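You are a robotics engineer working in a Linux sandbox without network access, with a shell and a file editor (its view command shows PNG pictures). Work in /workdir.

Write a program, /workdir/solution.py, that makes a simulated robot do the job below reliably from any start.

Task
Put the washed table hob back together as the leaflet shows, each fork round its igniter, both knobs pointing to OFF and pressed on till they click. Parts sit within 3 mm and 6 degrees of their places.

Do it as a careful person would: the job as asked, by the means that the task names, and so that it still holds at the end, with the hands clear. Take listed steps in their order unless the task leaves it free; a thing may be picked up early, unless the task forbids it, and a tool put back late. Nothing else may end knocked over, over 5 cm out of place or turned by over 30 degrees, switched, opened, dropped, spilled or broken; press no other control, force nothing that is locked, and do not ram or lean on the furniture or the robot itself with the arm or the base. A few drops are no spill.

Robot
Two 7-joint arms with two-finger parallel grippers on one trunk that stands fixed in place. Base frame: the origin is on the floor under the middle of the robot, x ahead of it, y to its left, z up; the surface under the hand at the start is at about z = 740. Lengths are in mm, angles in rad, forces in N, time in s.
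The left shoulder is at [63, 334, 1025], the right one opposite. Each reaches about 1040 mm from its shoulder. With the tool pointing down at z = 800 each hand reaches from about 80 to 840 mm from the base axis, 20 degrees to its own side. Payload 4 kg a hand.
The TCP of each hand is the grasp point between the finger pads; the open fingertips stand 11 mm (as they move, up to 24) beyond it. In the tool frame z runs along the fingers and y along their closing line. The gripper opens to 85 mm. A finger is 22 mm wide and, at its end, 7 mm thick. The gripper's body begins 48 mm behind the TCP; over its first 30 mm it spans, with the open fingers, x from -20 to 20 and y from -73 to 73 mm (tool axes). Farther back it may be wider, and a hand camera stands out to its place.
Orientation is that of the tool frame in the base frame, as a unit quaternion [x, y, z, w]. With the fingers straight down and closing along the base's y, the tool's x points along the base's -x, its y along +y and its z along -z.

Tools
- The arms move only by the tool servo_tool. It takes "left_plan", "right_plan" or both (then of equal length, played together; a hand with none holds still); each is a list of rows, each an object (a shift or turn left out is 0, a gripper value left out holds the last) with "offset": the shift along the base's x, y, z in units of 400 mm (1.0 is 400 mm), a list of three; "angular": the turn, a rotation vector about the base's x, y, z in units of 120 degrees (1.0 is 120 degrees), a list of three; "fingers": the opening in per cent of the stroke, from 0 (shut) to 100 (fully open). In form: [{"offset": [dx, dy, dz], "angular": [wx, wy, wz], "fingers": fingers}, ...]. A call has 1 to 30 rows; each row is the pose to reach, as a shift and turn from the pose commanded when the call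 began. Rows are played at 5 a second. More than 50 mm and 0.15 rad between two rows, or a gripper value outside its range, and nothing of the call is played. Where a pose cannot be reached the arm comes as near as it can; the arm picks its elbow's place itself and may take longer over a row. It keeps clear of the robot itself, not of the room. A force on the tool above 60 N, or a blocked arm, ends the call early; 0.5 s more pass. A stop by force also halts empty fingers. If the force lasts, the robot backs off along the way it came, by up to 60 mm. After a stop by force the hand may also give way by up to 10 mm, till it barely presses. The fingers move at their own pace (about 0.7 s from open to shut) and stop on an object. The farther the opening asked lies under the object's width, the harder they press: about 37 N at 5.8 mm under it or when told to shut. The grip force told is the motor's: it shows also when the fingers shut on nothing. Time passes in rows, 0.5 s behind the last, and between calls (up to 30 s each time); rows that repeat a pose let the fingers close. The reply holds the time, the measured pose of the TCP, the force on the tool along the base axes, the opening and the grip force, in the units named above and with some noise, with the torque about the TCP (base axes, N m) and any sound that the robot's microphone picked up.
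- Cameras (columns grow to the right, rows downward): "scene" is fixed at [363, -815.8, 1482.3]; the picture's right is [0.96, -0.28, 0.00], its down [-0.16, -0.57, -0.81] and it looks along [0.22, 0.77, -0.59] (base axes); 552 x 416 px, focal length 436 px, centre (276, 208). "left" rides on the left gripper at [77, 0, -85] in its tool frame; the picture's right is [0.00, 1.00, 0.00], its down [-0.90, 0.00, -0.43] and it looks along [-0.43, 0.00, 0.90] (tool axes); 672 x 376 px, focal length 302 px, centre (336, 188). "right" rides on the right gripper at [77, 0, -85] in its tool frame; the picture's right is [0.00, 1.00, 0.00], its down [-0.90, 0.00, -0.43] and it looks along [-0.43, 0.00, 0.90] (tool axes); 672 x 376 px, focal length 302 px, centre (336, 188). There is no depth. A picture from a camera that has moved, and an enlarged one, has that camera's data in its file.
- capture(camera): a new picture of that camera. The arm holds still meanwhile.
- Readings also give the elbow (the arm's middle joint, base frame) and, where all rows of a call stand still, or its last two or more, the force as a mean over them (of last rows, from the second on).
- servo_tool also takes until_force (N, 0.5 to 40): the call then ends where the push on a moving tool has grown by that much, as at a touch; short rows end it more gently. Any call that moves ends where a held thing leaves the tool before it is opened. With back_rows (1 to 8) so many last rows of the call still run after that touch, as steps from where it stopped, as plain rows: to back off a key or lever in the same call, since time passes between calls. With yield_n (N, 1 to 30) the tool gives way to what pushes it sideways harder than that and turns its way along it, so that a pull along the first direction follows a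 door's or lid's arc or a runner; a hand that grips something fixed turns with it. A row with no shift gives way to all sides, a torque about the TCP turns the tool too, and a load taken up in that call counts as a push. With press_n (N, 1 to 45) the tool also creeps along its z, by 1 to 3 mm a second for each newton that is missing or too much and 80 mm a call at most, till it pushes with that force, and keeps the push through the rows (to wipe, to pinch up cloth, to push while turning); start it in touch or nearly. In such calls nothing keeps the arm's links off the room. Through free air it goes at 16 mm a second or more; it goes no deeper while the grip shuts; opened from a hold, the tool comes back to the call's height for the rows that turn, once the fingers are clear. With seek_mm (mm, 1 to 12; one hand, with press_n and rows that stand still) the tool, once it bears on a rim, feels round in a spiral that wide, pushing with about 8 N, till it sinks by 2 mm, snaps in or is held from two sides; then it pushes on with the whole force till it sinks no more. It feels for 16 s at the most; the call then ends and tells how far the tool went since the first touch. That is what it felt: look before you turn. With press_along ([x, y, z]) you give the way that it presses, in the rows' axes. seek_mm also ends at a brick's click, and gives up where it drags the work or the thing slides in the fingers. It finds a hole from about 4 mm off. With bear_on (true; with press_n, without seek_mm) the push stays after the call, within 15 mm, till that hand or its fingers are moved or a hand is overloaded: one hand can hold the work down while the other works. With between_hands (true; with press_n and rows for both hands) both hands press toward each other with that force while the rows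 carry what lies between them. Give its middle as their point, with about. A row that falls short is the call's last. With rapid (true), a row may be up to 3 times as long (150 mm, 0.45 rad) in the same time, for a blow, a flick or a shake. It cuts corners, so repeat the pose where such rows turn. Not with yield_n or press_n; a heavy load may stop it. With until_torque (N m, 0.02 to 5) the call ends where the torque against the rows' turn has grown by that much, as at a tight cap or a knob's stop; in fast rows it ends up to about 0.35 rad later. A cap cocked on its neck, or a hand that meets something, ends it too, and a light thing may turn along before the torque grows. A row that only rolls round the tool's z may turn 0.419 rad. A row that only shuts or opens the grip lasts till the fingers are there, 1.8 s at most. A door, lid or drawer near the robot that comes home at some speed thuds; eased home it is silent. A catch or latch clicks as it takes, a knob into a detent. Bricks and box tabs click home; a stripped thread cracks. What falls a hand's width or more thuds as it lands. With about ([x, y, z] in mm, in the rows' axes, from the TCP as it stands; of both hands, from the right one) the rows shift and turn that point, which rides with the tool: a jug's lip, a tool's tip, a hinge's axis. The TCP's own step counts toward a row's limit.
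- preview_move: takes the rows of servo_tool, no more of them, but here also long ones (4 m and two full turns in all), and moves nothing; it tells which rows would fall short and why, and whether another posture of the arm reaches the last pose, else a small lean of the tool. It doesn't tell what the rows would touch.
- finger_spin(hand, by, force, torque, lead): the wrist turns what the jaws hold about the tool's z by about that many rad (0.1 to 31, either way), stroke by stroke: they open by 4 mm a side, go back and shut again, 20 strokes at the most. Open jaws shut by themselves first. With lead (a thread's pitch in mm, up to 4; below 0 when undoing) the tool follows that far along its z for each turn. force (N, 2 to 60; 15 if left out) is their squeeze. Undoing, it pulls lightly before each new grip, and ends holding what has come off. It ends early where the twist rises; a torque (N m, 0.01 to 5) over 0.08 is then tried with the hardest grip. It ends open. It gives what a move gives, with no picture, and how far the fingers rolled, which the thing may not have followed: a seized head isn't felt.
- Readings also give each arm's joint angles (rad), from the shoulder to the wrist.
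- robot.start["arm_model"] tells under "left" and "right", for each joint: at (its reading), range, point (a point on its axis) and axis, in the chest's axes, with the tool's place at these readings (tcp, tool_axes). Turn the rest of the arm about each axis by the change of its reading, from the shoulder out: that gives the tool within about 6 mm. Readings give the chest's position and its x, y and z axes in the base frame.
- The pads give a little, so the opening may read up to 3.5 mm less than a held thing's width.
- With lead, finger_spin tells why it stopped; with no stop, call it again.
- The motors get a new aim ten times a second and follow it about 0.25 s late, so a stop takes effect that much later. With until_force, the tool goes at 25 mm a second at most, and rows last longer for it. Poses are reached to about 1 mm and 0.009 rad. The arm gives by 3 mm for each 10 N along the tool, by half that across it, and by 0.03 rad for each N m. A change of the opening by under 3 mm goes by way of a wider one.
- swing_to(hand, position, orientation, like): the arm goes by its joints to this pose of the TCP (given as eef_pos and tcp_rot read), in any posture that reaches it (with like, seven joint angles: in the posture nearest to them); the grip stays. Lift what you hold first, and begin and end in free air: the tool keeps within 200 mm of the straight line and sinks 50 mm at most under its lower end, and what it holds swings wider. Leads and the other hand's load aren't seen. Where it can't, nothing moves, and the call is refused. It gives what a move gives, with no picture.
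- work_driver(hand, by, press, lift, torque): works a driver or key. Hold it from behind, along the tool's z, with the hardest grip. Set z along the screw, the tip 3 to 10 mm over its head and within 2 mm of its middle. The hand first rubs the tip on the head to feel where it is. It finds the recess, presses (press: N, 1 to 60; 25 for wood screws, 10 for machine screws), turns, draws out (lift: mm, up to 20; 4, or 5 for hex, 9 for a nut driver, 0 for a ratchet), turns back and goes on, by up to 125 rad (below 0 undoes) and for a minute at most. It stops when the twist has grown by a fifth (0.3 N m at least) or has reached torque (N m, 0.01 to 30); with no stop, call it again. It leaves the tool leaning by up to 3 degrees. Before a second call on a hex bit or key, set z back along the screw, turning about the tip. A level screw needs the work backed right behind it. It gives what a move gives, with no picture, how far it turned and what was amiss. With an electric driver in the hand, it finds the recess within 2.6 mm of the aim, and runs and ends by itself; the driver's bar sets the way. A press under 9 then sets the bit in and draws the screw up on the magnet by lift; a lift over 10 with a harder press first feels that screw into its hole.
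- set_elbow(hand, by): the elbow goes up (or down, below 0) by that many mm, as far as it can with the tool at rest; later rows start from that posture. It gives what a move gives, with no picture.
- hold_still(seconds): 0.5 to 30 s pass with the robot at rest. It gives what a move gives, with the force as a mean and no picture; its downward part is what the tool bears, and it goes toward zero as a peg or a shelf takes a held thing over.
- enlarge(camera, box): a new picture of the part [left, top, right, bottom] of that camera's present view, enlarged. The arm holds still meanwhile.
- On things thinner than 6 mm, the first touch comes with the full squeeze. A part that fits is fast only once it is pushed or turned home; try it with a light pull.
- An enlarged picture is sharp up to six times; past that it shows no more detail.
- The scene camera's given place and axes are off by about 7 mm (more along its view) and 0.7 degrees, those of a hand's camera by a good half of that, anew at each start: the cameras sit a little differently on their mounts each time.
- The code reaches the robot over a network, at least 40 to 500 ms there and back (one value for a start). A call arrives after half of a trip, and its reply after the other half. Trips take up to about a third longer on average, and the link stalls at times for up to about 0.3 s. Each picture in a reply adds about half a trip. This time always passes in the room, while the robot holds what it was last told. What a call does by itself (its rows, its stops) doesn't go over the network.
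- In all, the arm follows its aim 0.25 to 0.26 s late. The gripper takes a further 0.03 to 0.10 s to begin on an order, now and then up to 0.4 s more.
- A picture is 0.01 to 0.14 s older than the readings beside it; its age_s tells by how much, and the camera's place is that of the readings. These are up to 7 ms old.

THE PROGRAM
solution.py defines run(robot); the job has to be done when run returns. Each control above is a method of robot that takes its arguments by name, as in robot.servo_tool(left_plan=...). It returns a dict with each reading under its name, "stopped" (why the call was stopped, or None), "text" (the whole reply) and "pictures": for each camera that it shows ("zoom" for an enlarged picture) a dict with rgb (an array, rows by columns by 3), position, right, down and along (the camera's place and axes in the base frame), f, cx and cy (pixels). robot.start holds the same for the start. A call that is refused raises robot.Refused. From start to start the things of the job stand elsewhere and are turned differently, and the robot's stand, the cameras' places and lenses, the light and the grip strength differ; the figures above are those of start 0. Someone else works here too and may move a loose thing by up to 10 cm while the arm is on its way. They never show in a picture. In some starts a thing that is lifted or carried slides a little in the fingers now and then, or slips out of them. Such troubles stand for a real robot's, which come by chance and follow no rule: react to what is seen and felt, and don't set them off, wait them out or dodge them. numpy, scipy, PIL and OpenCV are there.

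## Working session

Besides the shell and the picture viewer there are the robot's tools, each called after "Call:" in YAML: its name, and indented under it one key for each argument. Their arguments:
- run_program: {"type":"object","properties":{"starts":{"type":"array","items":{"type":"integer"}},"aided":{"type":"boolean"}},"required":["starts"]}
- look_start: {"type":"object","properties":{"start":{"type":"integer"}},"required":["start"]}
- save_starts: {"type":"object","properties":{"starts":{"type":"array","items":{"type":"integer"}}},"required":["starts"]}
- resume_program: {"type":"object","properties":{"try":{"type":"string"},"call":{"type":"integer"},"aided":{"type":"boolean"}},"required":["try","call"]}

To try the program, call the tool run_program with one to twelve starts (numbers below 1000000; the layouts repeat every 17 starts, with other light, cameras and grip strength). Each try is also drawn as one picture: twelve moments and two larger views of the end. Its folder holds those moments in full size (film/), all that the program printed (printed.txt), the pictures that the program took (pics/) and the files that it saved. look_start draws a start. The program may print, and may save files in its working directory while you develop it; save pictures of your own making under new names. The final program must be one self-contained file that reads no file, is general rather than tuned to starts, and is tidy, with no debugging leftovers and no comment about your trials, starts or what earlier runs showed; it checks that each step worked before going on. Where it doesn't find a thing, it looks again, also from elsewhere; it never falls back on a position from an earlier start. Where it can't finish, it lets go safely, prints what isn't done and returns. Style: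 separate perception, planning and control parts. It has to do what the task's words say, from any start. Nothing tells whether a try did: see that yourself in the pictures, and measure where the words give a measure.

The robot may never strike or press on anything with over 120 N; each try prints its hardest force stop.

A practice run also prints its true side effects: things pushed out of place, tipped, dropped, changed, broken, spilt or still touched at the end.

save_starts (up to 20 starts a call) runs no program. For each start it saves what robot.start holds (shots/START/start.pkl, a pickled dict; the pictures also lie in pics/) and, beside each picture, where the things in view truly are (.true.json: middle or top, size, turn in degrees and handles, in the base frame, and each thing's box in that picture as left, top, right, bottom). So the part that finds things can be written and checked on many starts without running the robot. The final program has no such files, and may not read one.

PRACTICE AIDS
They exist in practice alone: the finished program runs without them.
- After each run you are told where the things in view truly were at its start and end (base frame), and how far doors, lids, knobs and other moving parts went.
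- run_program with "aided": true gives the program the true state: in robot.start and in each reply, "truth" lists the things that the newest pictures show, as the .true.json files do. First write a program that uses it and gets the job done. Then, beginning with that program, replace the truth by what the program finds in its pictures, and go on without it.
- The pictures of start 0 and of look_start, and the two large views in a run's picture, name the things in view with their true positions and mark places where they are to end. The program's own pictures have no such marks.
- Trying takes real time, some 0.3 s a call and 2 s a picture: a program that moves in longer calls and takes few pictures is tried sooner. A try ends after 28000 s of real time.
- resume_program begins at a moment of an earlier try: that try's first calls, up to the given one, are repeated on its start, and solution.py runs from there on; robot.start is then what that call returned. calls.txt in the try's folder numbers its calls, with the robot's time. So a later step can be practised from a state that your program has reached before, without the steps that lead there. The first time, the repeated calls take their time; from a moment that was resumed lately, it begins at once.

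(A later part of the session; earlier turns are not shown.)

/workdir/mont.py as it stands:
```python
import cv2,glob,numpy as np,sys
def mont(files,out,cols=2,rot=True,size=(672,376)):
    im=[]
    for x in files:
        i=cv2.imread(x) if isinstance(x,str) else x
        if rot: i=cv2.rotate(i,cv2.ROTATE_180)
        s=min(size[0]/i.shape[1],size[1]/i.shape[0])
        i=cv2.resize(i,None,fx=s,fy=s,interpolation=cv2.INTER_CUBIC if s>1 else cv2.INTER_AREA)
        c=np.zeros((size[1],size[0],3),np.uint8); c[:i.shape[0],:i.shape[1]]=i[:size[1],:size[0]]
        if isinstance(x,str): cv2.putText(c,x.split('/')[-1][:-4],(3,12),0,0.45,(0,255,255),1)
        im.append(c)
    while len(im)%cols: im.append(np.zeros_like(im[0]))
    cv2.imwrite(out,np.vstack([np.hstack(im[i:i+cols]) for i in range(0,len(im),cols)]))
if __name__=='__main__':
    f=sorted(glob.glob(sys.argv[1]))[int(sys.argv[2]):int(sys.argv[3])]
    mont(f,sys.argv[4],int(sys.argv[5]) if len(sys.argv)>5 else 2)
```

View /workdir/m110.png

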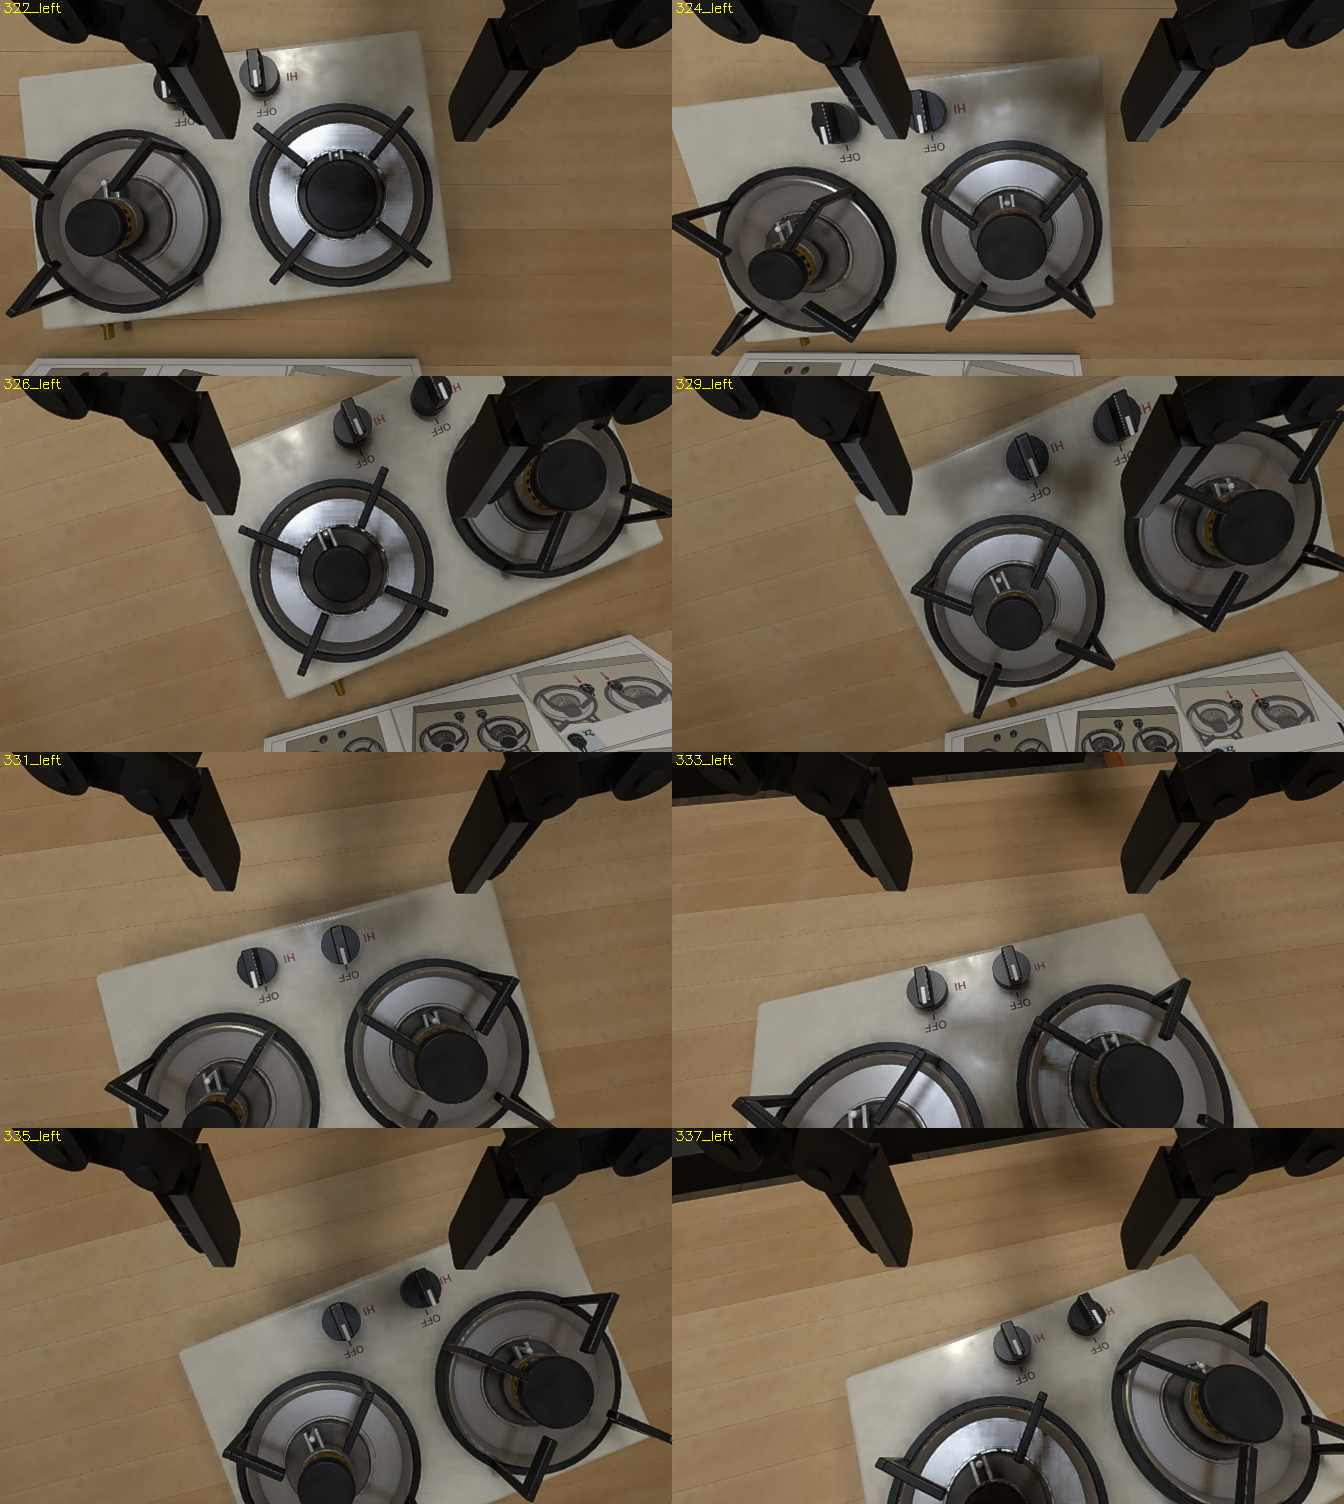

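View /workdir/runs/040_start103/film.png

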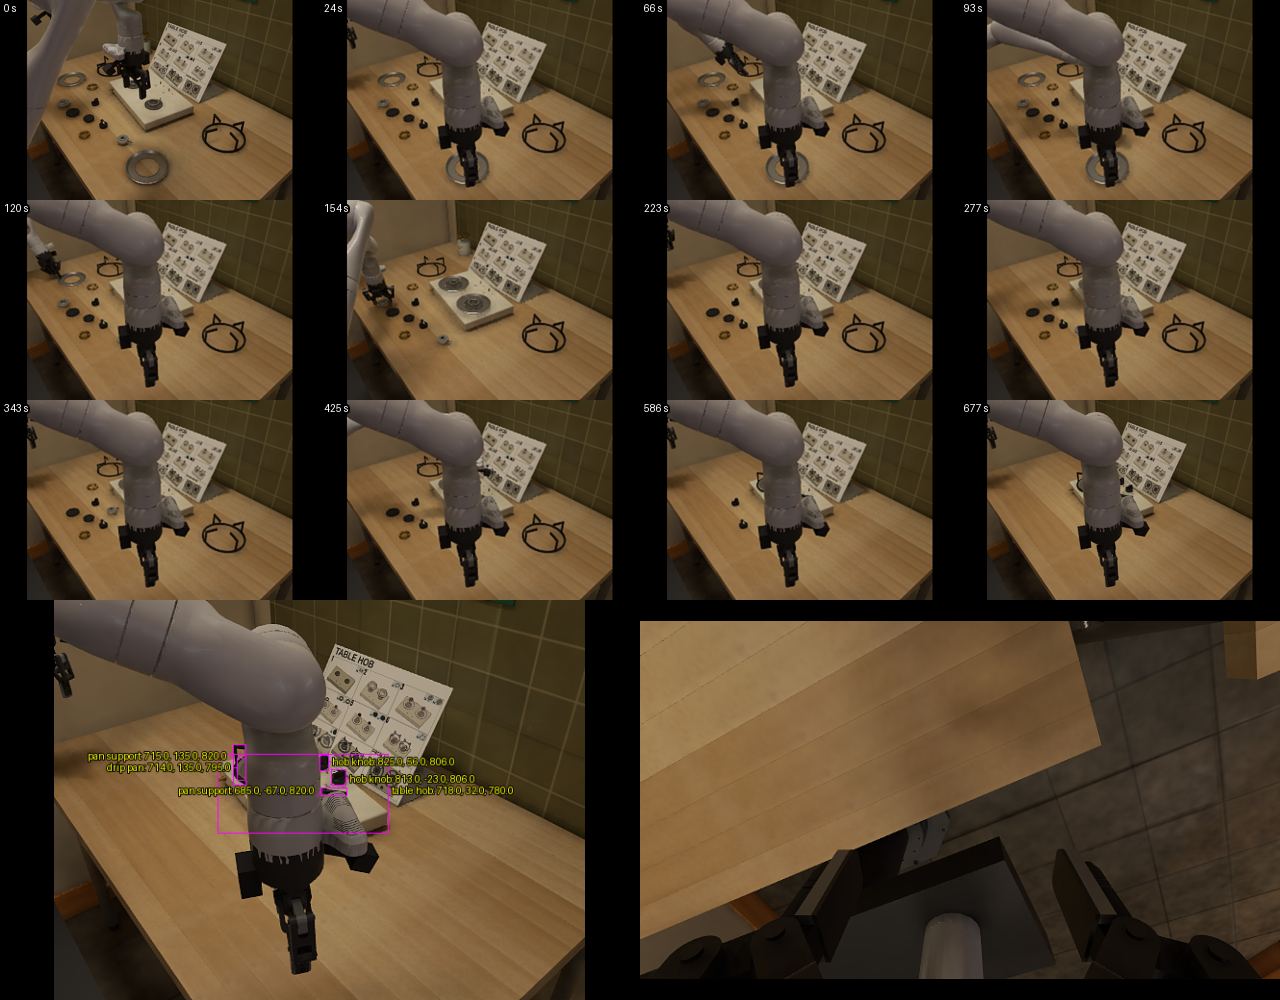

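```bash
cd /workdir && python3 -c "
from mont import mont
import glob
P='runs/040_start103/pics/'
f=[P+x+'.png' for x in '024_right 026_right 115_left 125_left 148_left 150_left 158_left 166_left 168_left 172_right 174_right 185_left 193_left 198_left 210_left 212_left 231_left 239_left 244_left 248_left 398_left 402_left 404_left 414_left'.split()]
mont(f,'m103.png',3,size=(500,280))
"
```

```text
(no output)
```

View /workdir/m103.png

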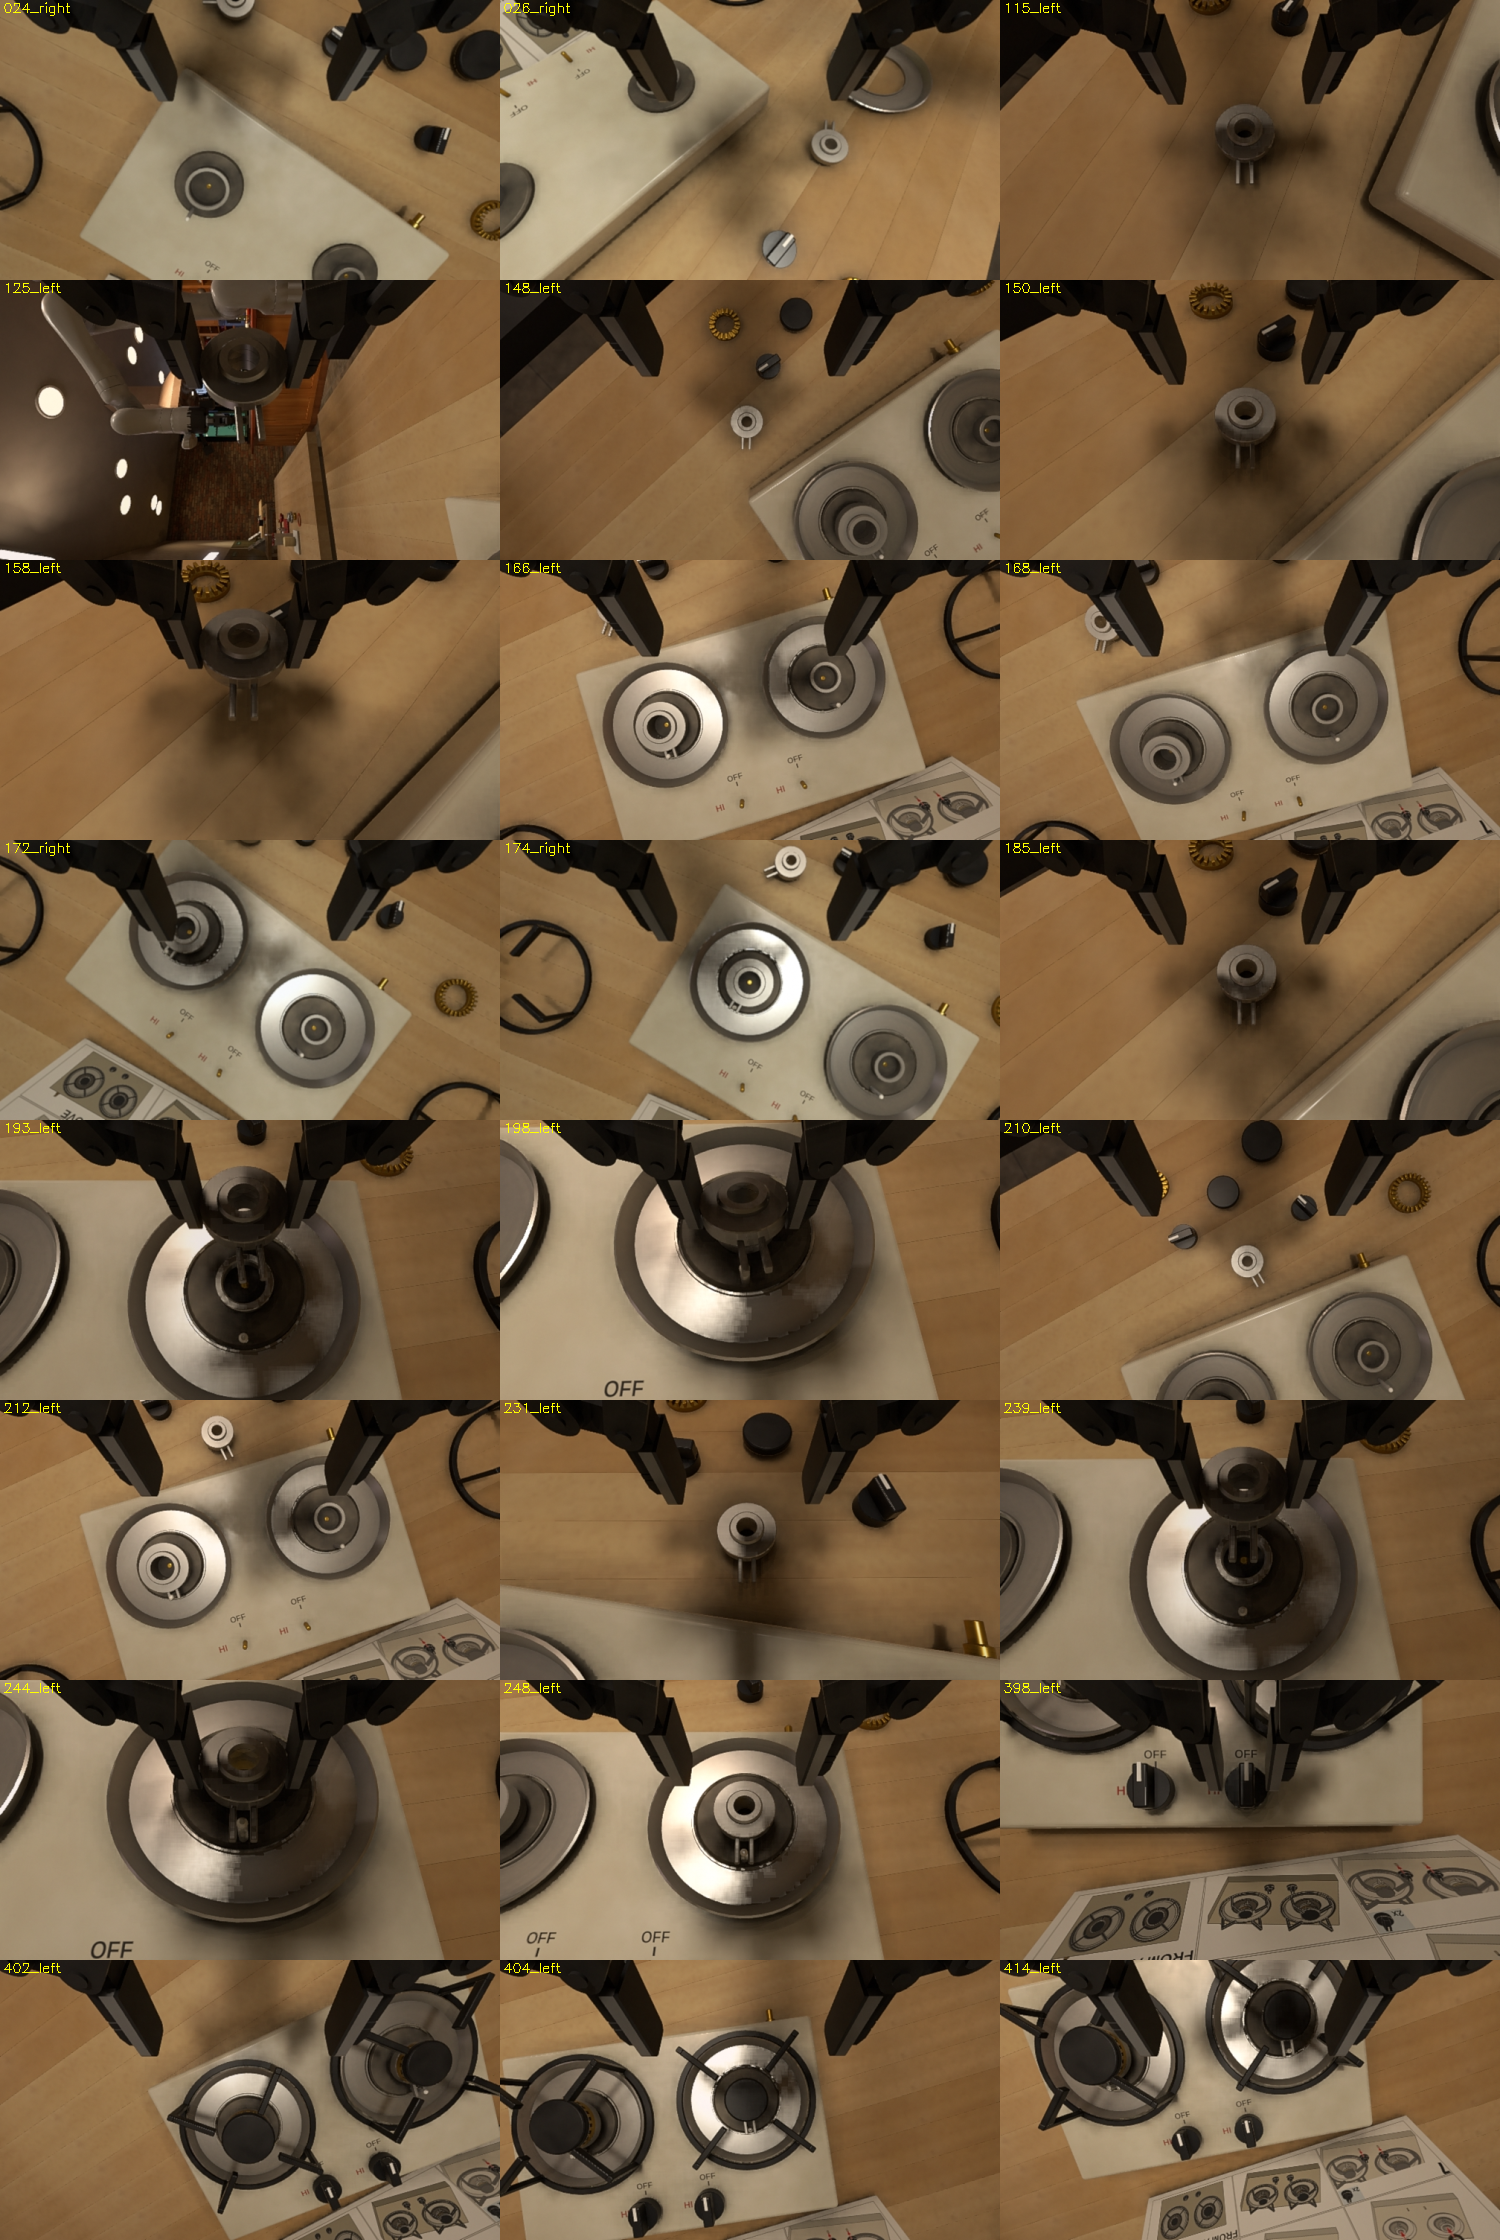

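```bash
cd /workdir && wc -l src/*.py && cat build.sh ed.py && cat src/a_head.py && grep -n "overturn" src/*.py
```

```text
   88 src/a_head.py
  172 src/b_models.py
  495 src/c_perception.py
  323 src/d_planning.py
  242 src/e_control.py
  402 src/f_job.py
 1722 total
cd /workdir; cat src/[a-z]_*.py > sol.py
if [ "$1" = dev ]; then cat sol.py dev_tail.py > solution.py; fi
if [ "$1" = final ]; then cp sol.py solution.py; fi
if [ "$1" = drop ]; then cat sol.py dev_tail.py drop_tail.py > solution.py; fi
def sub(path, old, new):
    path='/workdir/src/'+[f for f in __import__('os').listdir('/workdir/src') if f.startswith(path)][0] if len(path)==1 else path
    s=open(path).read(); assert s.count(old)==1,(path,old,s.count(old)); open(path,'w').write(s.replace(old,new))
"""Puts the washed table hob back together in the order of its leaflet.

The hand cameras find the hob and the parts by fitting edge models to their pictures. Each part is looked at again
before it is gripped, while it is held and once it is seated; one that slipped, was moved or fell over is sought anew.

Lengths are in mm and angles in degrees. A pose is a 4x4 matrix in the base frame.
"""
import contextlib
import itertools
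from dataclasses import dataclass, replace

import cv2
import numpy as np
from scipy import ndimage
from scipy.optimize import least_squares
from scipy.spatial.transform import Rotation

TABLE_Z = 740.0
WORK_AREA = np.array([(220.0, -560.0), (1040.0, 840.0)])


# ======================================================================================
# Geometry
# ======================================================================================

def pose(position=(0, 0, 0), yaw=0.0, rotation=None):
    matrix = np.eye(4)
    matrix[:3, :3] = Rotation.from_euler('z', yaw, degrees=True).as_matrix() if rotation is None else rotation
    matrix[:3, 3] = position
    return matrix


def inverse(matrix):
    return pose(-matrix[:3, 3] @ matrix[:3, :3], rotation=matrix[:3, :3].T)


def transform(matrix, points):
    return np.asarray(points, float) @ matrix[:3, :3].T + matrix[:3, 3]


def nudged(matrix, step):
    """The pose shifted by step[:3] and turned about its origin by step[3:]."""
    turn = Rotation.from_rotvec(step[3:], degrees=True).as_matrix()
    return pose(matrix[:3, 3] + step[:3], rotation=turn @ matrix[:3, :3])


def moved_about(pivot, step):
    """The rigid motion that takes a step along and about the axes of a pivot."""
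    return pivot @ nudged(np.eye(4), step) @ inverse(pivot)


def motion(start, goal):
    """The step by which `nudged` turns the one pose into the other."""
    return np.r_[(goal - start)[:3, 3], Rotation.from_matrix(goal[:3, :3] @ start[:3, :3].T).as_rotvec(degrees=True)]


def gap(first, second):
    """By how many mm and degrees two poses differ."""
    return np.linalg.norm(motion(first, second).reshape(2, 3), axis=1)


def straight(start, goal, step):
    """Evenly spaced poses after the start, up to the goal."""
    count = 1 + int(max(gap(start, goal) / (step, 8.2)))
    return [nudged(start, motion(start, goal) * (index + 1) / count) for index in range(count)]


def wrap(angle, period=360.0):
    return (angle + period / 2) % period - period / 2


def heading(matrix):
    return np.degrees(np.arctan2(matrix[1, 0], matrix[0, 0]))


def tilt(matrix):
    return np.degrees(np.arccos(np.clip(matrix[2, 2], -1, 1)))


def apart(first, second):
    """The level distance between two poses."""
    return np.linalg.norm(first[:2, 3] - second[:2, 3])


def direction(angle):
    return np.array([np.cos(np.radians(angle)), np.sin(np.radians(angle)), 0.0])


src/b_models.py:51:    overturned: bool = False
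src/b_models.py:64:        self.reverse = replace(self, name='overturned ' + self.name, solids=solids, edges=edges, period=period,
src/b_models.py:65:                               reverse=self, overturned=True, **looks)
src/c_perception.py:303:    """Fits a part either way up. It counts as overturned only where that fits clearly better."""
src/c_perception.py:305:        return quality(fit) - 0.07 * fit.shape.overturned + 0.2 * looks_like(view, fit.shape, fit.place, table)
src/f_job.py:165:        """Finds a part anew: round its last place, on the table or on the hob; as it last lay, or overturned."""
src/f_job.py:220:        return not part.shape.overturned and misfits(part.shape, part.place, self.seat_pose(step, size), step).max() < 1
src/f_job.py:240:            end = None if part.shape.overturned else seat
src/f_job.py:308:            if part.shape.overturned:
src/f_job.py:372:        """Follows the leaflet. Parts that have come to lie askew or overturned are first set right, topmost first."""
src/f_job.py:382:            strays = [part for part in loose if part.shape.overturned or not lies_flat(part.place)]
```

```bash
cd /workdir && cat src/f_job.py
```

```text
# ======================================================================================
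# The job: keeping track of the things, and the steps of the leaflet
# ======================================================================================

def camera_at(eye, yaw, lean):
    """The tool pose that brings the hand camera to a point."""
    return hand_pose(eye, yaw, lean) @ pose(-CAMERA_MOUNT[:3, 3])


# Arms and tool poses for views of the whole table. The first four are always taken.
OVERVIEWS = [('left', camera_at((560, 380, 1160), 0, 0)), ('left', camera_at((620, 380, 1160), 0, 28)),
             ('right', camera_at((560, -180, 1160), 0, 0)), ('right', camera_at((620, -180, 1160), 0, 28)),
             ('right', camera_at((620, -50, 1130), 0, 28)), ('right', camera_at((760, -280, 1120), 0, 38)),
             ('left', camera_at((760, 560, 1120), 15, 38)), ('left', camera_at((620, 130, 1160), 0, 28)),
             ('left', camera_at((560, 100, 1130), 0, 0)), ('left', camera_at((540, 620, 1130), 30, 18)),
             ('right', camera_at((520, -360, 1130), 0, 15))]
# Views of one spot: how far the camera is short of it and to its side, its height, and the tool's turn and lean.
NEAR_LOOKS = [(0, 0, 1080, 0, 25), (-100, 0, 1070, 0, 0), (100, 0, 1070, 0, 38), (-100, 0, 1070, 90, 0),
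              (-100, 0, 1070, -90, 0)]
CALIBRATION_LOOKS = [(120, 0, 1040, 0, 35), (210, 80, 1010, 100, 0), (210, -80, 1010, -100, 0), (200, 0, 960, 0, 10)]


class Workplace:
    """The two arms, and what they have seen of the hob and the parts."""

    def __init__(self, robot, shapes):
        self.arms = {}
        self.arms.update((side, Arm(robot, side, self.arms)) for side in SHOULDERS)
        self.parts = [Thing(shape) for shape in shapes]
        self.hob = []

    def things(self, but=None):
        return [thing for thing in self.hob + self.parts if thing.place is not None and thing is not but]

    def use(self, side):
        """Gives an arm, with the other one out of its way."""
        for arm in self.arms.values():
            if arm.side != side:
                self.park(arm)
        return self.arms[side]

    def park(self, arm):
        if not arm.parked:
            self.go(arm, rest_pose(arm.side))
            arm.unwind()
            arm.parked = True

    def park_both(self):
        for side in ('right', 'left'):
            self.park(self.arms[side])

    def go(self, arm, goal):
        """Takes an empty hand to a pose that need not be met exactly."""
        try:
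            arm.travel(goal, self.things(), width=85)
        except Trouble as trouble:
            print(f'{arm.side} arm: {trouble}')

    def look_from(self, side, tool):
        self.go(self.use(side), tool)
        return self.arms[side].look()

    def loose_sightings(self, arm, view):
        """The parts on the table in a view."""
        def on_table(place):
            x, y, _ = transform(inverse(hob), place[:3, 3])
            return not (-150 < x < 95 and abs(y) < 200) and not at_leaflet(place, hob)

        hob, fixed = self.hob[0].place, [thing for thing in self.things() if thing.fixed]
        shapes = dict.fromkeys(part.shape for part in self.parts)
        return [fit for fit in find_parts(view, arm.table, shapes, fixed) if on_table(fit.place)]

    def assign(self, sightings):
        """Gives each part on the table the best spot that no other claims; near its last one, unless it is missing."""
        for part in self.parts:
            if part.place is None or lies_flat(part.place):
                claimed = [other.place for other in self.things(part) if not other.fixed]
                spot = best_spot([fit for fit in sightings if fit.shape is part.shape
                                  and (part.place is None or apart(fit.place, part.place) < 130)
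                                  and all(apart(fit.place, place) > 25 for place in claimed)])
                part.place = part.place if spot is None else spot

    def forget(self):
        """Drops all that has been seen."""
        self.hob, self.parts = [], [Thing(part.shape) for part in self.parts]
        for arm in self.arms.values():
            arm.views = []

    def survey(self, overviews):
        """Finds the hob and the parts, and how each camera sits on its mount."""
        self.park_both()
        for number, (side, tool) in enumerate(overviews):
            if number < 4 or not self.hob:
                view = self.look_from(side, tool)
                self.arms[side].views.append(view)
                found = None if self.hob else find_hob(view)
                if found is not None and shows_burners(view, found):
                    self.hob = hob_things(found)
        if not self.hob:
            raise Trouble('the hob was not found')
        self.assign([fit for arm in self.arms.values() for view in arm.views
                     for fit in self.loose_sightings(arm, view)])
        for side in ('right', 'left'):
            self.calibrate(self.arms[side])
        for part in self.parts:
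            if part.place is None:
                self.search(part)

    def calibrate(self, arm):
        """Calibrates an arm's camera on near views of the hob, and checks in them which way round the hob stands."""
        x, y, _ = self.hob[0].place[:3, 3]
        y = y + 100 if arm.side == 'left' else min(y - 100, 0)
        for shift in (0, -50, 50):
            yaw = bearing(arm.side, (x - 120, y + shift, 0))
            for back, aside, z, turn, lean in CALIBRATION_LOOKS:
                tool = camera_at((x - back, y + shift + aside, z), yaw + turn, lean)
                arm.views.append(self.look_from(arm.side, tool))
            correction = calibrate(arm.views, self.things())
            if correction is not None:
                hob = self.hob[0].place
                half_turn = moved_about(hob, np.r_[0, 0, 0, 0, 0, 180])
                self.hob = hob_things(likeliest_shift(arm.views, self.hob[1:3], [np.eye(4), half_turn]) @ hob)
                arm.correction, arm.views = correction, []
                return
        raise Trouble(f'the {arm.side} camera could not be calibrated')

    def near_looks(self, point):
        """Arms and tool poses that give good views of a point; those of the arm that is not parked first."""
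        looks = []
        for side in sorted(SHOULDERS, key=lambda side: self.arms[side].parked):
            for back, aside, z, turn, lean in NEAR_LOOKS:
                yaw = bearing(side, point) + turn
                tool = camera_at(np.r_[point[:2], z] - back * direction(yaw) + aside * direction(yaw + 90), yaw, lean)
                if posture_cost(side, tool[None], 0)[0] < 8:
                    looks.append((side, tool))
        return looks

    def follow_hob(self):
        """Looks whether the hob still stands where it did. If it was moved, so was all that is seated on it."""
        hob, fixed = self.hob[0].place, [thing for thing in self.things() if thing.fixed]
        views = [self.look_from(*look) for look in self.near_looks(hob[:3, 3])[:3]]
        shifts = [found @ inverse(hob) for found in map(find_hob, views)
                  if found is not None and np.any(gap(found, hob) > (2.5, 1))]
        if shifts:
            shift = likeliest_shift(views, fixed, [np.eye(4), *shifts])
            for thing in fixed:
                thing.place = shift @ thing.place

    def look_for(self, part, near):
        """Looks for a part round a place, on and off the table; or, given no place, all over the table."""
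        part.place, views, sightings = None, {}, []
        for side, tool in OVERVIEWS if near is None else self.near_looks(near[:3, 3])[:4]:
            view = self.look_from(side, tool)
            sightings += self.loose_sightings(self.arms[side], view)
            self.assign(sightings)
            views = dict([*views.items(), (view, self.arms[side].table)][-2:])
            if part.place is None and near is not None and len(views) > 1:
                fit = find_fallen(views, part.shape, near[:3, 3], self.things())
                part.place = fit and settled(fit.place)
            if part.place is not None:
                return True
        return False

    def search(self, part):
        """Finds a part anew: round its last place, on the table or on the hob; as it last lay, or overturned."""
        shape, last = part.shape, part.place
        burners = [burner.place for burner in self.hob[1:3] if last is None or apart(burner.place, last) > 60]
        for side, near in itertools.product(shape.sides, [last, None, *burners]):
            part.shape = side
            if self.look_for(part, near):
                return
        part.shape, part.place = shape, last
        raise Trouble(f'the {shape.name} was not found')


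@dataclass
class Step:
    """A step of the leaflet, done once for each burner."""
    kind: str
    bases: tuple            # the kinds of things that it is centred on; it rests on or against the last
    height: float           # of its underside above the table when seated
    turn: float             # its heading against the hob's; None where that is free
    play: float             # how far it may seem turned from that heading
    rise: float             # how far its rim may seem to stand above where it belongs
    push: float             # the force at which setting it down ends

    def shape(self, size):
        shapes = PAN, HEADS[size], RINGS[size], COVERS[size], SUPPORT, KNOB
        return next(shape for shape in shapes if shape.kind == self.kind)


LEAFLET = [Step('pan', ('burner',), 50, None, None, 2.9, 4),
           Step('head', ('burner',), 57, 180, 8.0, 4.5, 4),     # a fork beside the igniter is 14 degrees off
           Step('ring', ('burner', 'head'), 76, None, None, 2.2, 4),
           Step('cover', ('burner', 'ring'), 81, None, None, 2.4, 4),
           Step('support', ('burner', 'pan'), 50, 45, 4.5, 4.0, 5),
           Step('knob', ('spindle',), 52, 0, 5.0, 5.0, 16)]
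MOST_GOES = 50              # at parts and at reviews, before the job is given up


def misfits(shape, place, seat, step):
    """How far a part is off its seat sideways, in heading, upward and downward, as shares of what may be."""
    turn = 0 if step.turn is None else wrap(heading(place) - heading(seat), shape.period) / step.play
    above, rim = (place - seat)[2, 3], np.radians(tilt(place)) * shape.radius
    return np.array([apart(place, seat) / 2.2, abs(turn), (above + rim) / step.rise, -above / 3.5])


class Assembly:
    def __init__(self, robot):
        self.site = Workplace(robot, [step.shape(size) for step in LEAFLET for size in BURNER_AT])
        self.planner = Planner()
        self.seated = {}        # (kind, size) -> the thing that is in its place on the hob
        self.shaken = False     # whether something went wrong since the seated parts were last looked over

    def seat_pose(self, step, size):
        middle = np.mean([self.seated[kind, size].place[:2, 3] for kind in step.bases], axis=0)
        return pose(np.r_[middle, TABLE_Z + step.height], heading(self.site.hob[0].place) + (step.turn or 0))

    def in_place(self, part, step, size):
        return not part.shape.overturned and misfits(part.shape, part.place, self.seat_pose(step, size), step).max() < 1

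    def confirm(self, arm, part):
        """Tells whether a picture shows the part about where it is thought to be, and notes its exact place."""
        view, others = arm.look(), [thing for thing in self.site.things(part) if thing.fixed]
        reach, freedom = (12, LYING) if lies_flat(part.place) else (5, PROPPED)
        fit = likelier_side(view, arm.table, part.shape, part.place, reach, others, freedom)
        unmoved = quality(fit) > 0.62 and apart(fit.place, part.place) < 3
        if fit.cover > 0.4 and (unmoved or quality(fit) > 0.72 and looks_like(view, fit.shape, fit.place, arm.table)):
            part.shape, part.place = fit.shape, fit.place
            return True
        return False

    def approach(self, part, seat):
        """Brings a hand over the part and confirms its place from there.

        Gives the transfer, and whether it ends at the seat.
        """
        hovering = None
        for _ in range(5):
            end = None if part.shape.overturned else seat
            transfer, last = self.planner.route(part.shape, part.place, end, self.site.things(part), hovering)
            if transfer is None:
                raise Trouble('no grip takes it to its place')
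            arm = self.site.use(transfer.side)
            if hovering and transfer.begins_like(hovering):
                return transfer, last
            over = pose((0, 0, part.shape.height + 38)) @ transfer.grasp
            try:
                arm.travel(over, self.site.things(), width=transfer.opening)
            except Trouble:
                self.planner.failed.append(transfer)
                raise
            hovering = transfer if self.confirm(arm, part) else None
            if not hovering:
                self.site.search(part)
        raise Trouble('its place could not be confirmed')

    def sight_base(self, view, step, size, part):
        """Measures anew the thing that the part is to rest on."""
        base = self.seated[step.bases[-1], size]
        fit = locate(view, base.shape, base.place, 3, [*self.site.things(base), part], turned=False)
        if quality(fit) < 0.45 and fit.cover > 0.4:
            raise Trouble(f'the {base.shape.name} is not where it was')
        if quality(fit) > 0.72 and fit.cover > 0.25:
            base.place = pose((fit.place - base.place)[:3, 3] / 2) @ base.place

    def seat(self, hold, end, step, size):
        """Lowers the held part into its place, and corrects it till a picture shows it there or a knob clicks."""
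        arm, shape, planned = hold.arm, hold.shape, end @ hold.grip.holding
        view = hold.watch()
        self.sight_base(view, step, size, Thing(shape, hold.place))
        for go in range(4):
            arm.clicked = False
            yaw = heading(planned @ hold.held if step.turn is None else end)
            short = hold.lower(pose(self.seat_pose(step, size)[:3, 3], yaw), step.push)
            if shape is KNOB and not arm.clicked:
                arm.seek(22)
            elif shape not in (KNOB, PAN) and go and short > 2.5:
                arm.seek(8)
            if shape is KNOB and arm.clicked:
                return
            hold.watch()
            if shape is not KNOB and self.in_place(hold, step, size):
                hold.centre(self.seat_pose(step, size))
                return
        raise Trouble('it does not go into its place')

    def inspect(self, views, part, step, size):
        """Tells whether the part sits in its place. Where the views don't show it there, it is searched for."""
        shape, seat, others = part.shape, self.seat_pose(step, size), self.site.things(part)
        start = pose(np.r_[part.place[:2, 3], seat[2, 3]], heading(part.place))
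        level = locate(views[0], shape, start, 6, others, turned=shape is not SUPPORT)
        free = refine(views, shape, level.place, LOOSE, others)
        off = np.r_[misfits(shape, level.place, seat, step)[:2], misfits(shape, free.place, seat, step)[2:]]
        if quality(level) > 0.6 and off.max() < 1:
            part.place = level.place
            return True
        self.shaken = True
        self.site.search(part)
        return self.in_place(part, step, size)

    def bring(self, part, step, size):
        """Moves the part to its seat, or else to a spot on the table. Tells whether it is seated."""
        transfer, last = self.approach(part, step and self.seat_pose(step, size))
        hold = Hold(self.site.arms[transfer.side], part.shape, transfer.grip, self.site.things(part))
        try:
            hold.take(transfer.start)
            if part.shape.overturned:
                hold.turn_over()
                hold.set_down()
            elif last:
                hold.carry(transfer.end)
                self.seat(hold, transfer.end, step, size)
            else:
                hold.carry(transfer.end)
                hold.watch()
                hold.lower(transfer.end, 4, slack=4)
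        except Trouble:
            self.planner.failed.append(transfer)
            hold.put_aside()
            raise
        finally:
            part.shape, part.place = hold.shape, settled(hold.place)
            hold.let_go()
        return last and self.inspect([hold.arm.look()], part, step, size)

    def attempt(self, part, step=None, size=None):
        """One go at a part: toward its seat in a step, or with none out of the way. After a trouble, finds it again."""
        try:
            part.fixed = self.bring(part, step, size)
        except Trouble as trouble:
            print(f'{part.shape.name}: {trouble}')
            self.shaken = True
            self.site.park_both()
            self.site.search(part)
            part.fixed = step is not None and step.kind != 'knob' and self.in_place(part, step, size)
        if part.fixed:
            self.seated[step.kind, size] = part

    def review(self):
        """Looks over the topmost parts. One that is out of place counts as loose again, and so do those after it."""
        count = len(self.seated)
        if self.shaken:
            self.site.follow_hob()
        for base, size in itertools.product(('burner', 'spindle'), BURNER_AT):
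            stack = [step for step in LEAFLET if step.bases[0] == base and (step.kind, size) in self.seated]
            looks = self.site.near_looks(self.seated[base, size].place[:3, 3])[:2] if stack else []
            views, sound = [self.site.look_from(*look) for look in looks], True
            for step in stack:
                if sound and not any(step.kind in other.bases for other in stack):
                    sound = self.inspect(views, self.seated[step.kind, size], step, size)
                if not sound:
                    self.seated.pop((step.kind, size)).fixed = False
        self.shaken = len(self.seated) < count

    def choose(self):
        """The part, the step and the burner that are due next: within a step, those of the easiest pairing."""
        def effort(part, size):
            seat = self.seat_pose(step, size)
            transfer = self.planner.direct(part.shape, part.place, seat, self.site.things(part))
            return min(cost_of(transfer), 30) + apart(part.place, seat) / 200

        step = next(step for step in LEAFLET if any((step.kind, size) not in self.seated for size in BURNER_AT))
        sizes = [size for size in BURNER_AT if (step.kind, size) not in self.seated]
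        loose = [part for part in self.site.parts if not part.fixed and part.shape.kind == step.kind]
        pairings = [list(zip(parts, sizes)) for parts in itertools.permutations(loose)
                    if all(part.shape is step.shape(size) for part, size in zip(parts, sizes))]
        part, size = min(pairings, key=lambda pairs: sum(effort(*pair) for pair in pairs))[0]
        return part, step, size

    def assemble(self):
        """Follows the leaflet. Parts that have come to lie askew or overturned are first set right, topmost first."""
        try:
            self.site.survey(OVERVIEWS)
        except Trouble as trouble:
            print(f'Looking again from elsewhere: {trouble}.')
            self.site.forget()
            self.site.survey(OVERVIEWS[::-1])
        self.seated = dict(zip(itertools.product(('burner', 'spindle'), BURNER_AT), self.site.hob[1:]))
        for _ in range(MOST_GOES):
            loose = [part for part in self.site.parts if not part.fixed]
            strays = [part for part in loose if part.shape.overturned or not lies_flat(part.place)]
            if strays:
                self.attempt(max(strays, key=lambda part: part.place[2, 3] + part.shape.height))
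            elif loose and not self.shaken:
                self.attempt(*self.choose())
            else:
                self.review()
                if all(part.fixed for part in self.site.parts):
                    return
        raise Trouble('too much went wrong')


def run(robot):
    assembly = Assembly(robot)
    try:
        assembly.assemble()
    except Trouble as trouble:
        print(f'Stopped: {trouble}.')
    assembly.site.park_both()
    undone = [part.shape.name for part in assembly.site.parts if not part.fixed]
    print('Not done: ' + ', '.join(undone) if undone else 'The hob is put together.')
```

```bash
cd /workdir && cat src/b_models.py
```

```text
# ======================================================================================
# What the things look like. A thing's origin is the middle of its underside, and its x axis
# points along its fork, stripe or prong. The hob's points from the spindles to the burners.
# ======================================================================================

STRIPE, STRAIGHT, ROUND, FAR_HALF, NEAR_HALF = range(5)


def circle(radius, z, sort=ROUND):
    """Edge samples: rows of position, tangent and sort.

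    Some circles show clearly on one half only. A stripe's edge is lighter on its left.
    """
    angle = np.linspace(0, 2 * np.pi, int(np.clip(2 * radius, 16, 90)), endpoint=False)
    cos, sin, one = np.cos(angle), np.sin(angle), np.ones_like(angle)
    return np.c_[radius * cos, radius * sin, z * one, -sin, cos, 0 * one, sort * one]


def line(start, end, count, yaw=0.0, sort=STRAIGHT):
    start, end = transform(pose(yaw=yaw), [start, end])
    tangent = (end - start) / np.linalg.norm(end - start)
    share = (np.arange(count)[:, None] + 0.5) / count
    return np.c_[start + share * (end - start), np.tile(tangent, (count, 1)), np.full(count, sort)]


def rails(x0, x1, offsets, z, count, yaw=0.0):
    """Pairs of edges along x, at these offsets to either side."""
    return [line((x0, side * y, z), (x1, side * y, z), count, yaw) for y in offsets for side in (-1, 1)]


def tube(inner, outer, z0, z1, x=0.0):
    return 'tube', pose((x, 0, 0)), (inner, outer, z0, z1)


def block(x0, x1, y0, y1, z0, z1, yaw=0.0):
    return 'block', pose(yaw=yaw), (x0, x1, y0, y1, z0, z1)


@dataclass(eq=False)
class Shape:
    name: str
    kind: str
    radius: float           # of the round body
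    height: float
    solids: list
    edges: np.ndarray
    period: float = 0       # the turn after which the outline repeats, 0 for a round one
    marks: tuple = None     # (radii, height) of the circles by which it is first spotted
    face: tuple = None      # (radius, height) of a circle on its top, whose colour tells it from other kinds
    reverse: 'Shape' = None  # the same part the other way up, if it is small enough to fall that way
    overturned: bool = False

    def __post_init__(self):
        self.edges = np.vstack(self.edges)

    @property
    def sides(self):
        return (self, self.reverse) if self.reverse else (self,)

    def with_underside(self, edges, period=0, **looks):
        """Adds what the part looks like upside down, turned about its x axis."""
        solids = [(kind, frame, (*size[:-2], self.height - size[-1], self.height - size[-2]))
                  for kind, frame, size in self.solids]
        self.reverse = replace(self, name='overturned ' + self.name, solids=solids, edges=edges, period=period,
                               reverse=self, overturned=True, **looks)
        return self


def pan_shape():
    solids = [tube(42.4, 44, 0, 4), tube(44, 69, 0, 2), tube(74, 77, 6, 10)]
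    edges = [circle(42.4, 4.15), circle(42.8, 0, FAR_HALF), circle(44.5, 2.1, NEAR_HALF), circle(68.9, 2),
             circle(76.9, 10.2)]
    return Shape('drip pan', 'pan', 77, 10, solids, edges, marks=((43.2, 77.5), 5), face=(55, 2))


def head_shape(size, radius):
    bore, boss, rim = radius - 15.1, radius - 9.7, radius - 0.35
    solids = [tube(bore, boss, 0, 21.5), tube(bore, boss - 1.3, 21.5, 23.1), tube(bore, rim, 9.5, 19)]
    solids += [block(radius - 1, 40, y, y + 2.6, 10, 14) for y in (-6.45, 3.85)]
    edges = [circle(bore, 23.2), circle(boss - 1.3, 23.1), circle(boss, 21.5, FAR_HALF), circle(boss, 19),
             circle(rim, 19.1), circle(rim, 9.5, NEAR_HALF), *rails(radius + 1, 40, (3.85, 6.45), 14, 7)]
    shape = Shape(size + ' burner head', 'head', radius, 23, solids, edges,
                  period=360, marks=((radius, bore), 20), face=(0.82 * radius, 19))
    edges = [circle(bore, 23), circle(boss, 23), circle(rim, 13.5), circle(rim, 4, NEAR_HALF),
             *rails(radius + 1, 40, (3.85, 6.45), 13, 7)]
    return shape.with_underside(edges, period=360, marks=((radius, bore), 17), face=(0.82 * radius, 13.5))


def ring_shape(size, radius):
    inner, outer, teeth = radius - 8.6, radius - 0.35, int(radius) - 5
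    solids = [tube(inner, outer, 0, 4), tube(inner + 1, outer - 0.2, 4, 11)]
    edges = [circle(outer, 0), circle(inner + 0.1, 0.2), circle(outer - 0.1, 11.1), circle(inner + 0.9, 11.1)]
    for yaw in np.arange(teeth) * 360 / teeth:
        edges += rails(inner + 2, radius - 1, (1.45,), 11.2, 2, yaw)
    shape = Shape(size + ' flame ring', 'ring', radius, 11, solids, edges,
                  period=360 / teeth, marks=((radius, inner), 4), face=(0.85 * radius, 9))
    edges = [circle(outer, 11), circle(inner, 11), circle(outer, 7, NEAR_HALF), circle(inner, 7, FAR_HALF)]
    return shape.with_underside(edges, marks=((radius, inner), 11), face=(0.85 * radius, 11))


def cover_shape(size, radius):
    boss = radius - 11.7
    solids = [tube(0, boss, 0, 6), tube(0, radius - 0.1, 6, 12.5), tube(0, radius - 1.7, 12.5, 14)]
    edges = [circle(radius - 0.1, 12.6), circle(radius - 1.7, 14, NEAR_HALF), circle(radius - 0.1, 6, NEAR_HALF)]
    shape = Shape(size + ' flame cover', 'cover', radius, 14, solids, edges,
                  marks=((radius,), 10), face=(0.6 * radius, 14))
    edges = [circle(radius - 0.1, 8), circle(boss, 14), circle(radius - 0.1, 1.5, NEAR_HALF)]
    return shape.with_underside(edges, marks=((radius,), 8), face=(0.7 * boss, 14))


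def support_shape():
    solids = [tube(79.4, 87.1, 0, 5.6)]
    edges = [circle(radius, z) for radius in (79.4, 87.1) for z in (0.1, 5.7)]
    for yaw in range(0, 360, 90):
        solids += [block(36, 86, -3.3, 3.3, 51.5, 59.1, yaw), block(80, 86, -3.3, 3.3, 0, 59.1, yaw)]
        edges += rails(37, 85, (3.3,), 59.1, 8, yaw) + rails(37, 79, (3.3,), 51.5, 7, yaw)
    return Shape('pan support', 'support', 87, 60, solids, edges, period=90, marks=((80, 87), 4), face=(83, 5))


def knob_shape():
    solids = [tube(0, 17.8, 0, 12.5), block(-16.8, 16.8, -5.6, 5.6, 12.5, 28)]
    edges = [circle(17.8, 12.6), circle(17.75, 0), *rails(-16, 16, (5.6,), 28, 12)]
    edges += [line((x, -4.5, 28), (x, 4.5, 28), 4) for x in (-16.8, 16.8)]
    stripe = [(16.8, 1.55, 28.4), (3, 1.55, 28.4), (3, -1.55, 28.4), (16.8, -1.55, 28.4)]
    edges += [line(start, end, count, sort=STRIPE) for start, end, count in zip(stripe, stripe[1:], (16, 3, 16))]
    shape = Shape('hob knob', 'knob', 18, 28, solids, edges, period=360, marks=((18,), 8), face=(12.6, 12.5))
    edges = [circle(17.8, 28), circle(17.8, 15.5), circle(3.3, 28)]
    return shape.with_underside(edges, marks=((18,), 26), face=(12, 28))


def burner_shape(size, radius):
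    """The dark disc on the hob with its cup and igniter."""
    inner, outer = radius - 8.7, radius - 4.1
    solids = [tube(0, 41, 0, 4), tube(inner, outer, 4, 15.2), tube(0, 2.5, 4, 30, x=-35)]
    edges = [circle(41, 0), circle(41, 4), circle(inner, 15.2), circle(outer, 15.7)]
    return Shape(size + ' burner', 'fixture', 41, 30, solids, edges)


def spindle_shape():
    """A knob's spindle with the tick that marks OFF."""
    edges = [circle(3, 0), circle(3, 14), *rails(20.3, 25, (0.6,), 0, 5)]
    return Shape('spindle', 'fixture', 3, 14, [tube(0, 3, 0, 14)], edges)


def hob_shape():
    edges = rails(-140, 85, (199,), 48.5, 20) + [line((x, -190, 48.5), (x, 190, 48.5), 30) for x in (-150, 95)]
    return Shape('table hob', 'fixture', 250, HOB_TOP, [block(-150, 95, -199, 199, 0, 48.5)], edges, period=360)


HOB_TOP = 50.0              # above the table
BURNER_RADIUS = {'large': 29.0, 'small': 23.0}
BURNER_AT = {'large': pose((0, 102, HOB_TOP)), 'small': pose((0, -102, HOB_TOP))}
SPINDLE_AT = {'large': pose((-120, 40, HOB_TOP)), 'small': pose((-120, -40, HOB_TOP))}
HOB, SPINDLE, PAN, SUPPORT, KNOB = hob_shape(), spindle_shape(), pan_shape(), support_shape(), knob_shape()
BURNERS = {size: burner_shape(size, radius) for size, radius in BURNER_RADIUS.items()}
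HEADS = {size: head_shape(size, radius) for size, radius in BURNER_RADIUS.items()}
RINGS = {size: ring_shape(size, radius) for size, radius in BURNER_RADIUS.items()}
COVERS = {size: cover_shape(size, radius + 1) for size, radius in BURNER_RADIUS.items()}


@dataclass(eq=False)
class Thing:
    shape: Shape
    place: np.ndarray = None    # None while it is not known
    fixed: bool = False         # part of the hob, or seated on it


def fingertip_reach(width):
    """How far the fingertips stand beyond the TCP at this opening."""
    return np.interp(width, [0, 20, 34, 46, 58, 70, 85], [24.1, 24, 23.2, 21.6, 19.3, 16, 11])
```

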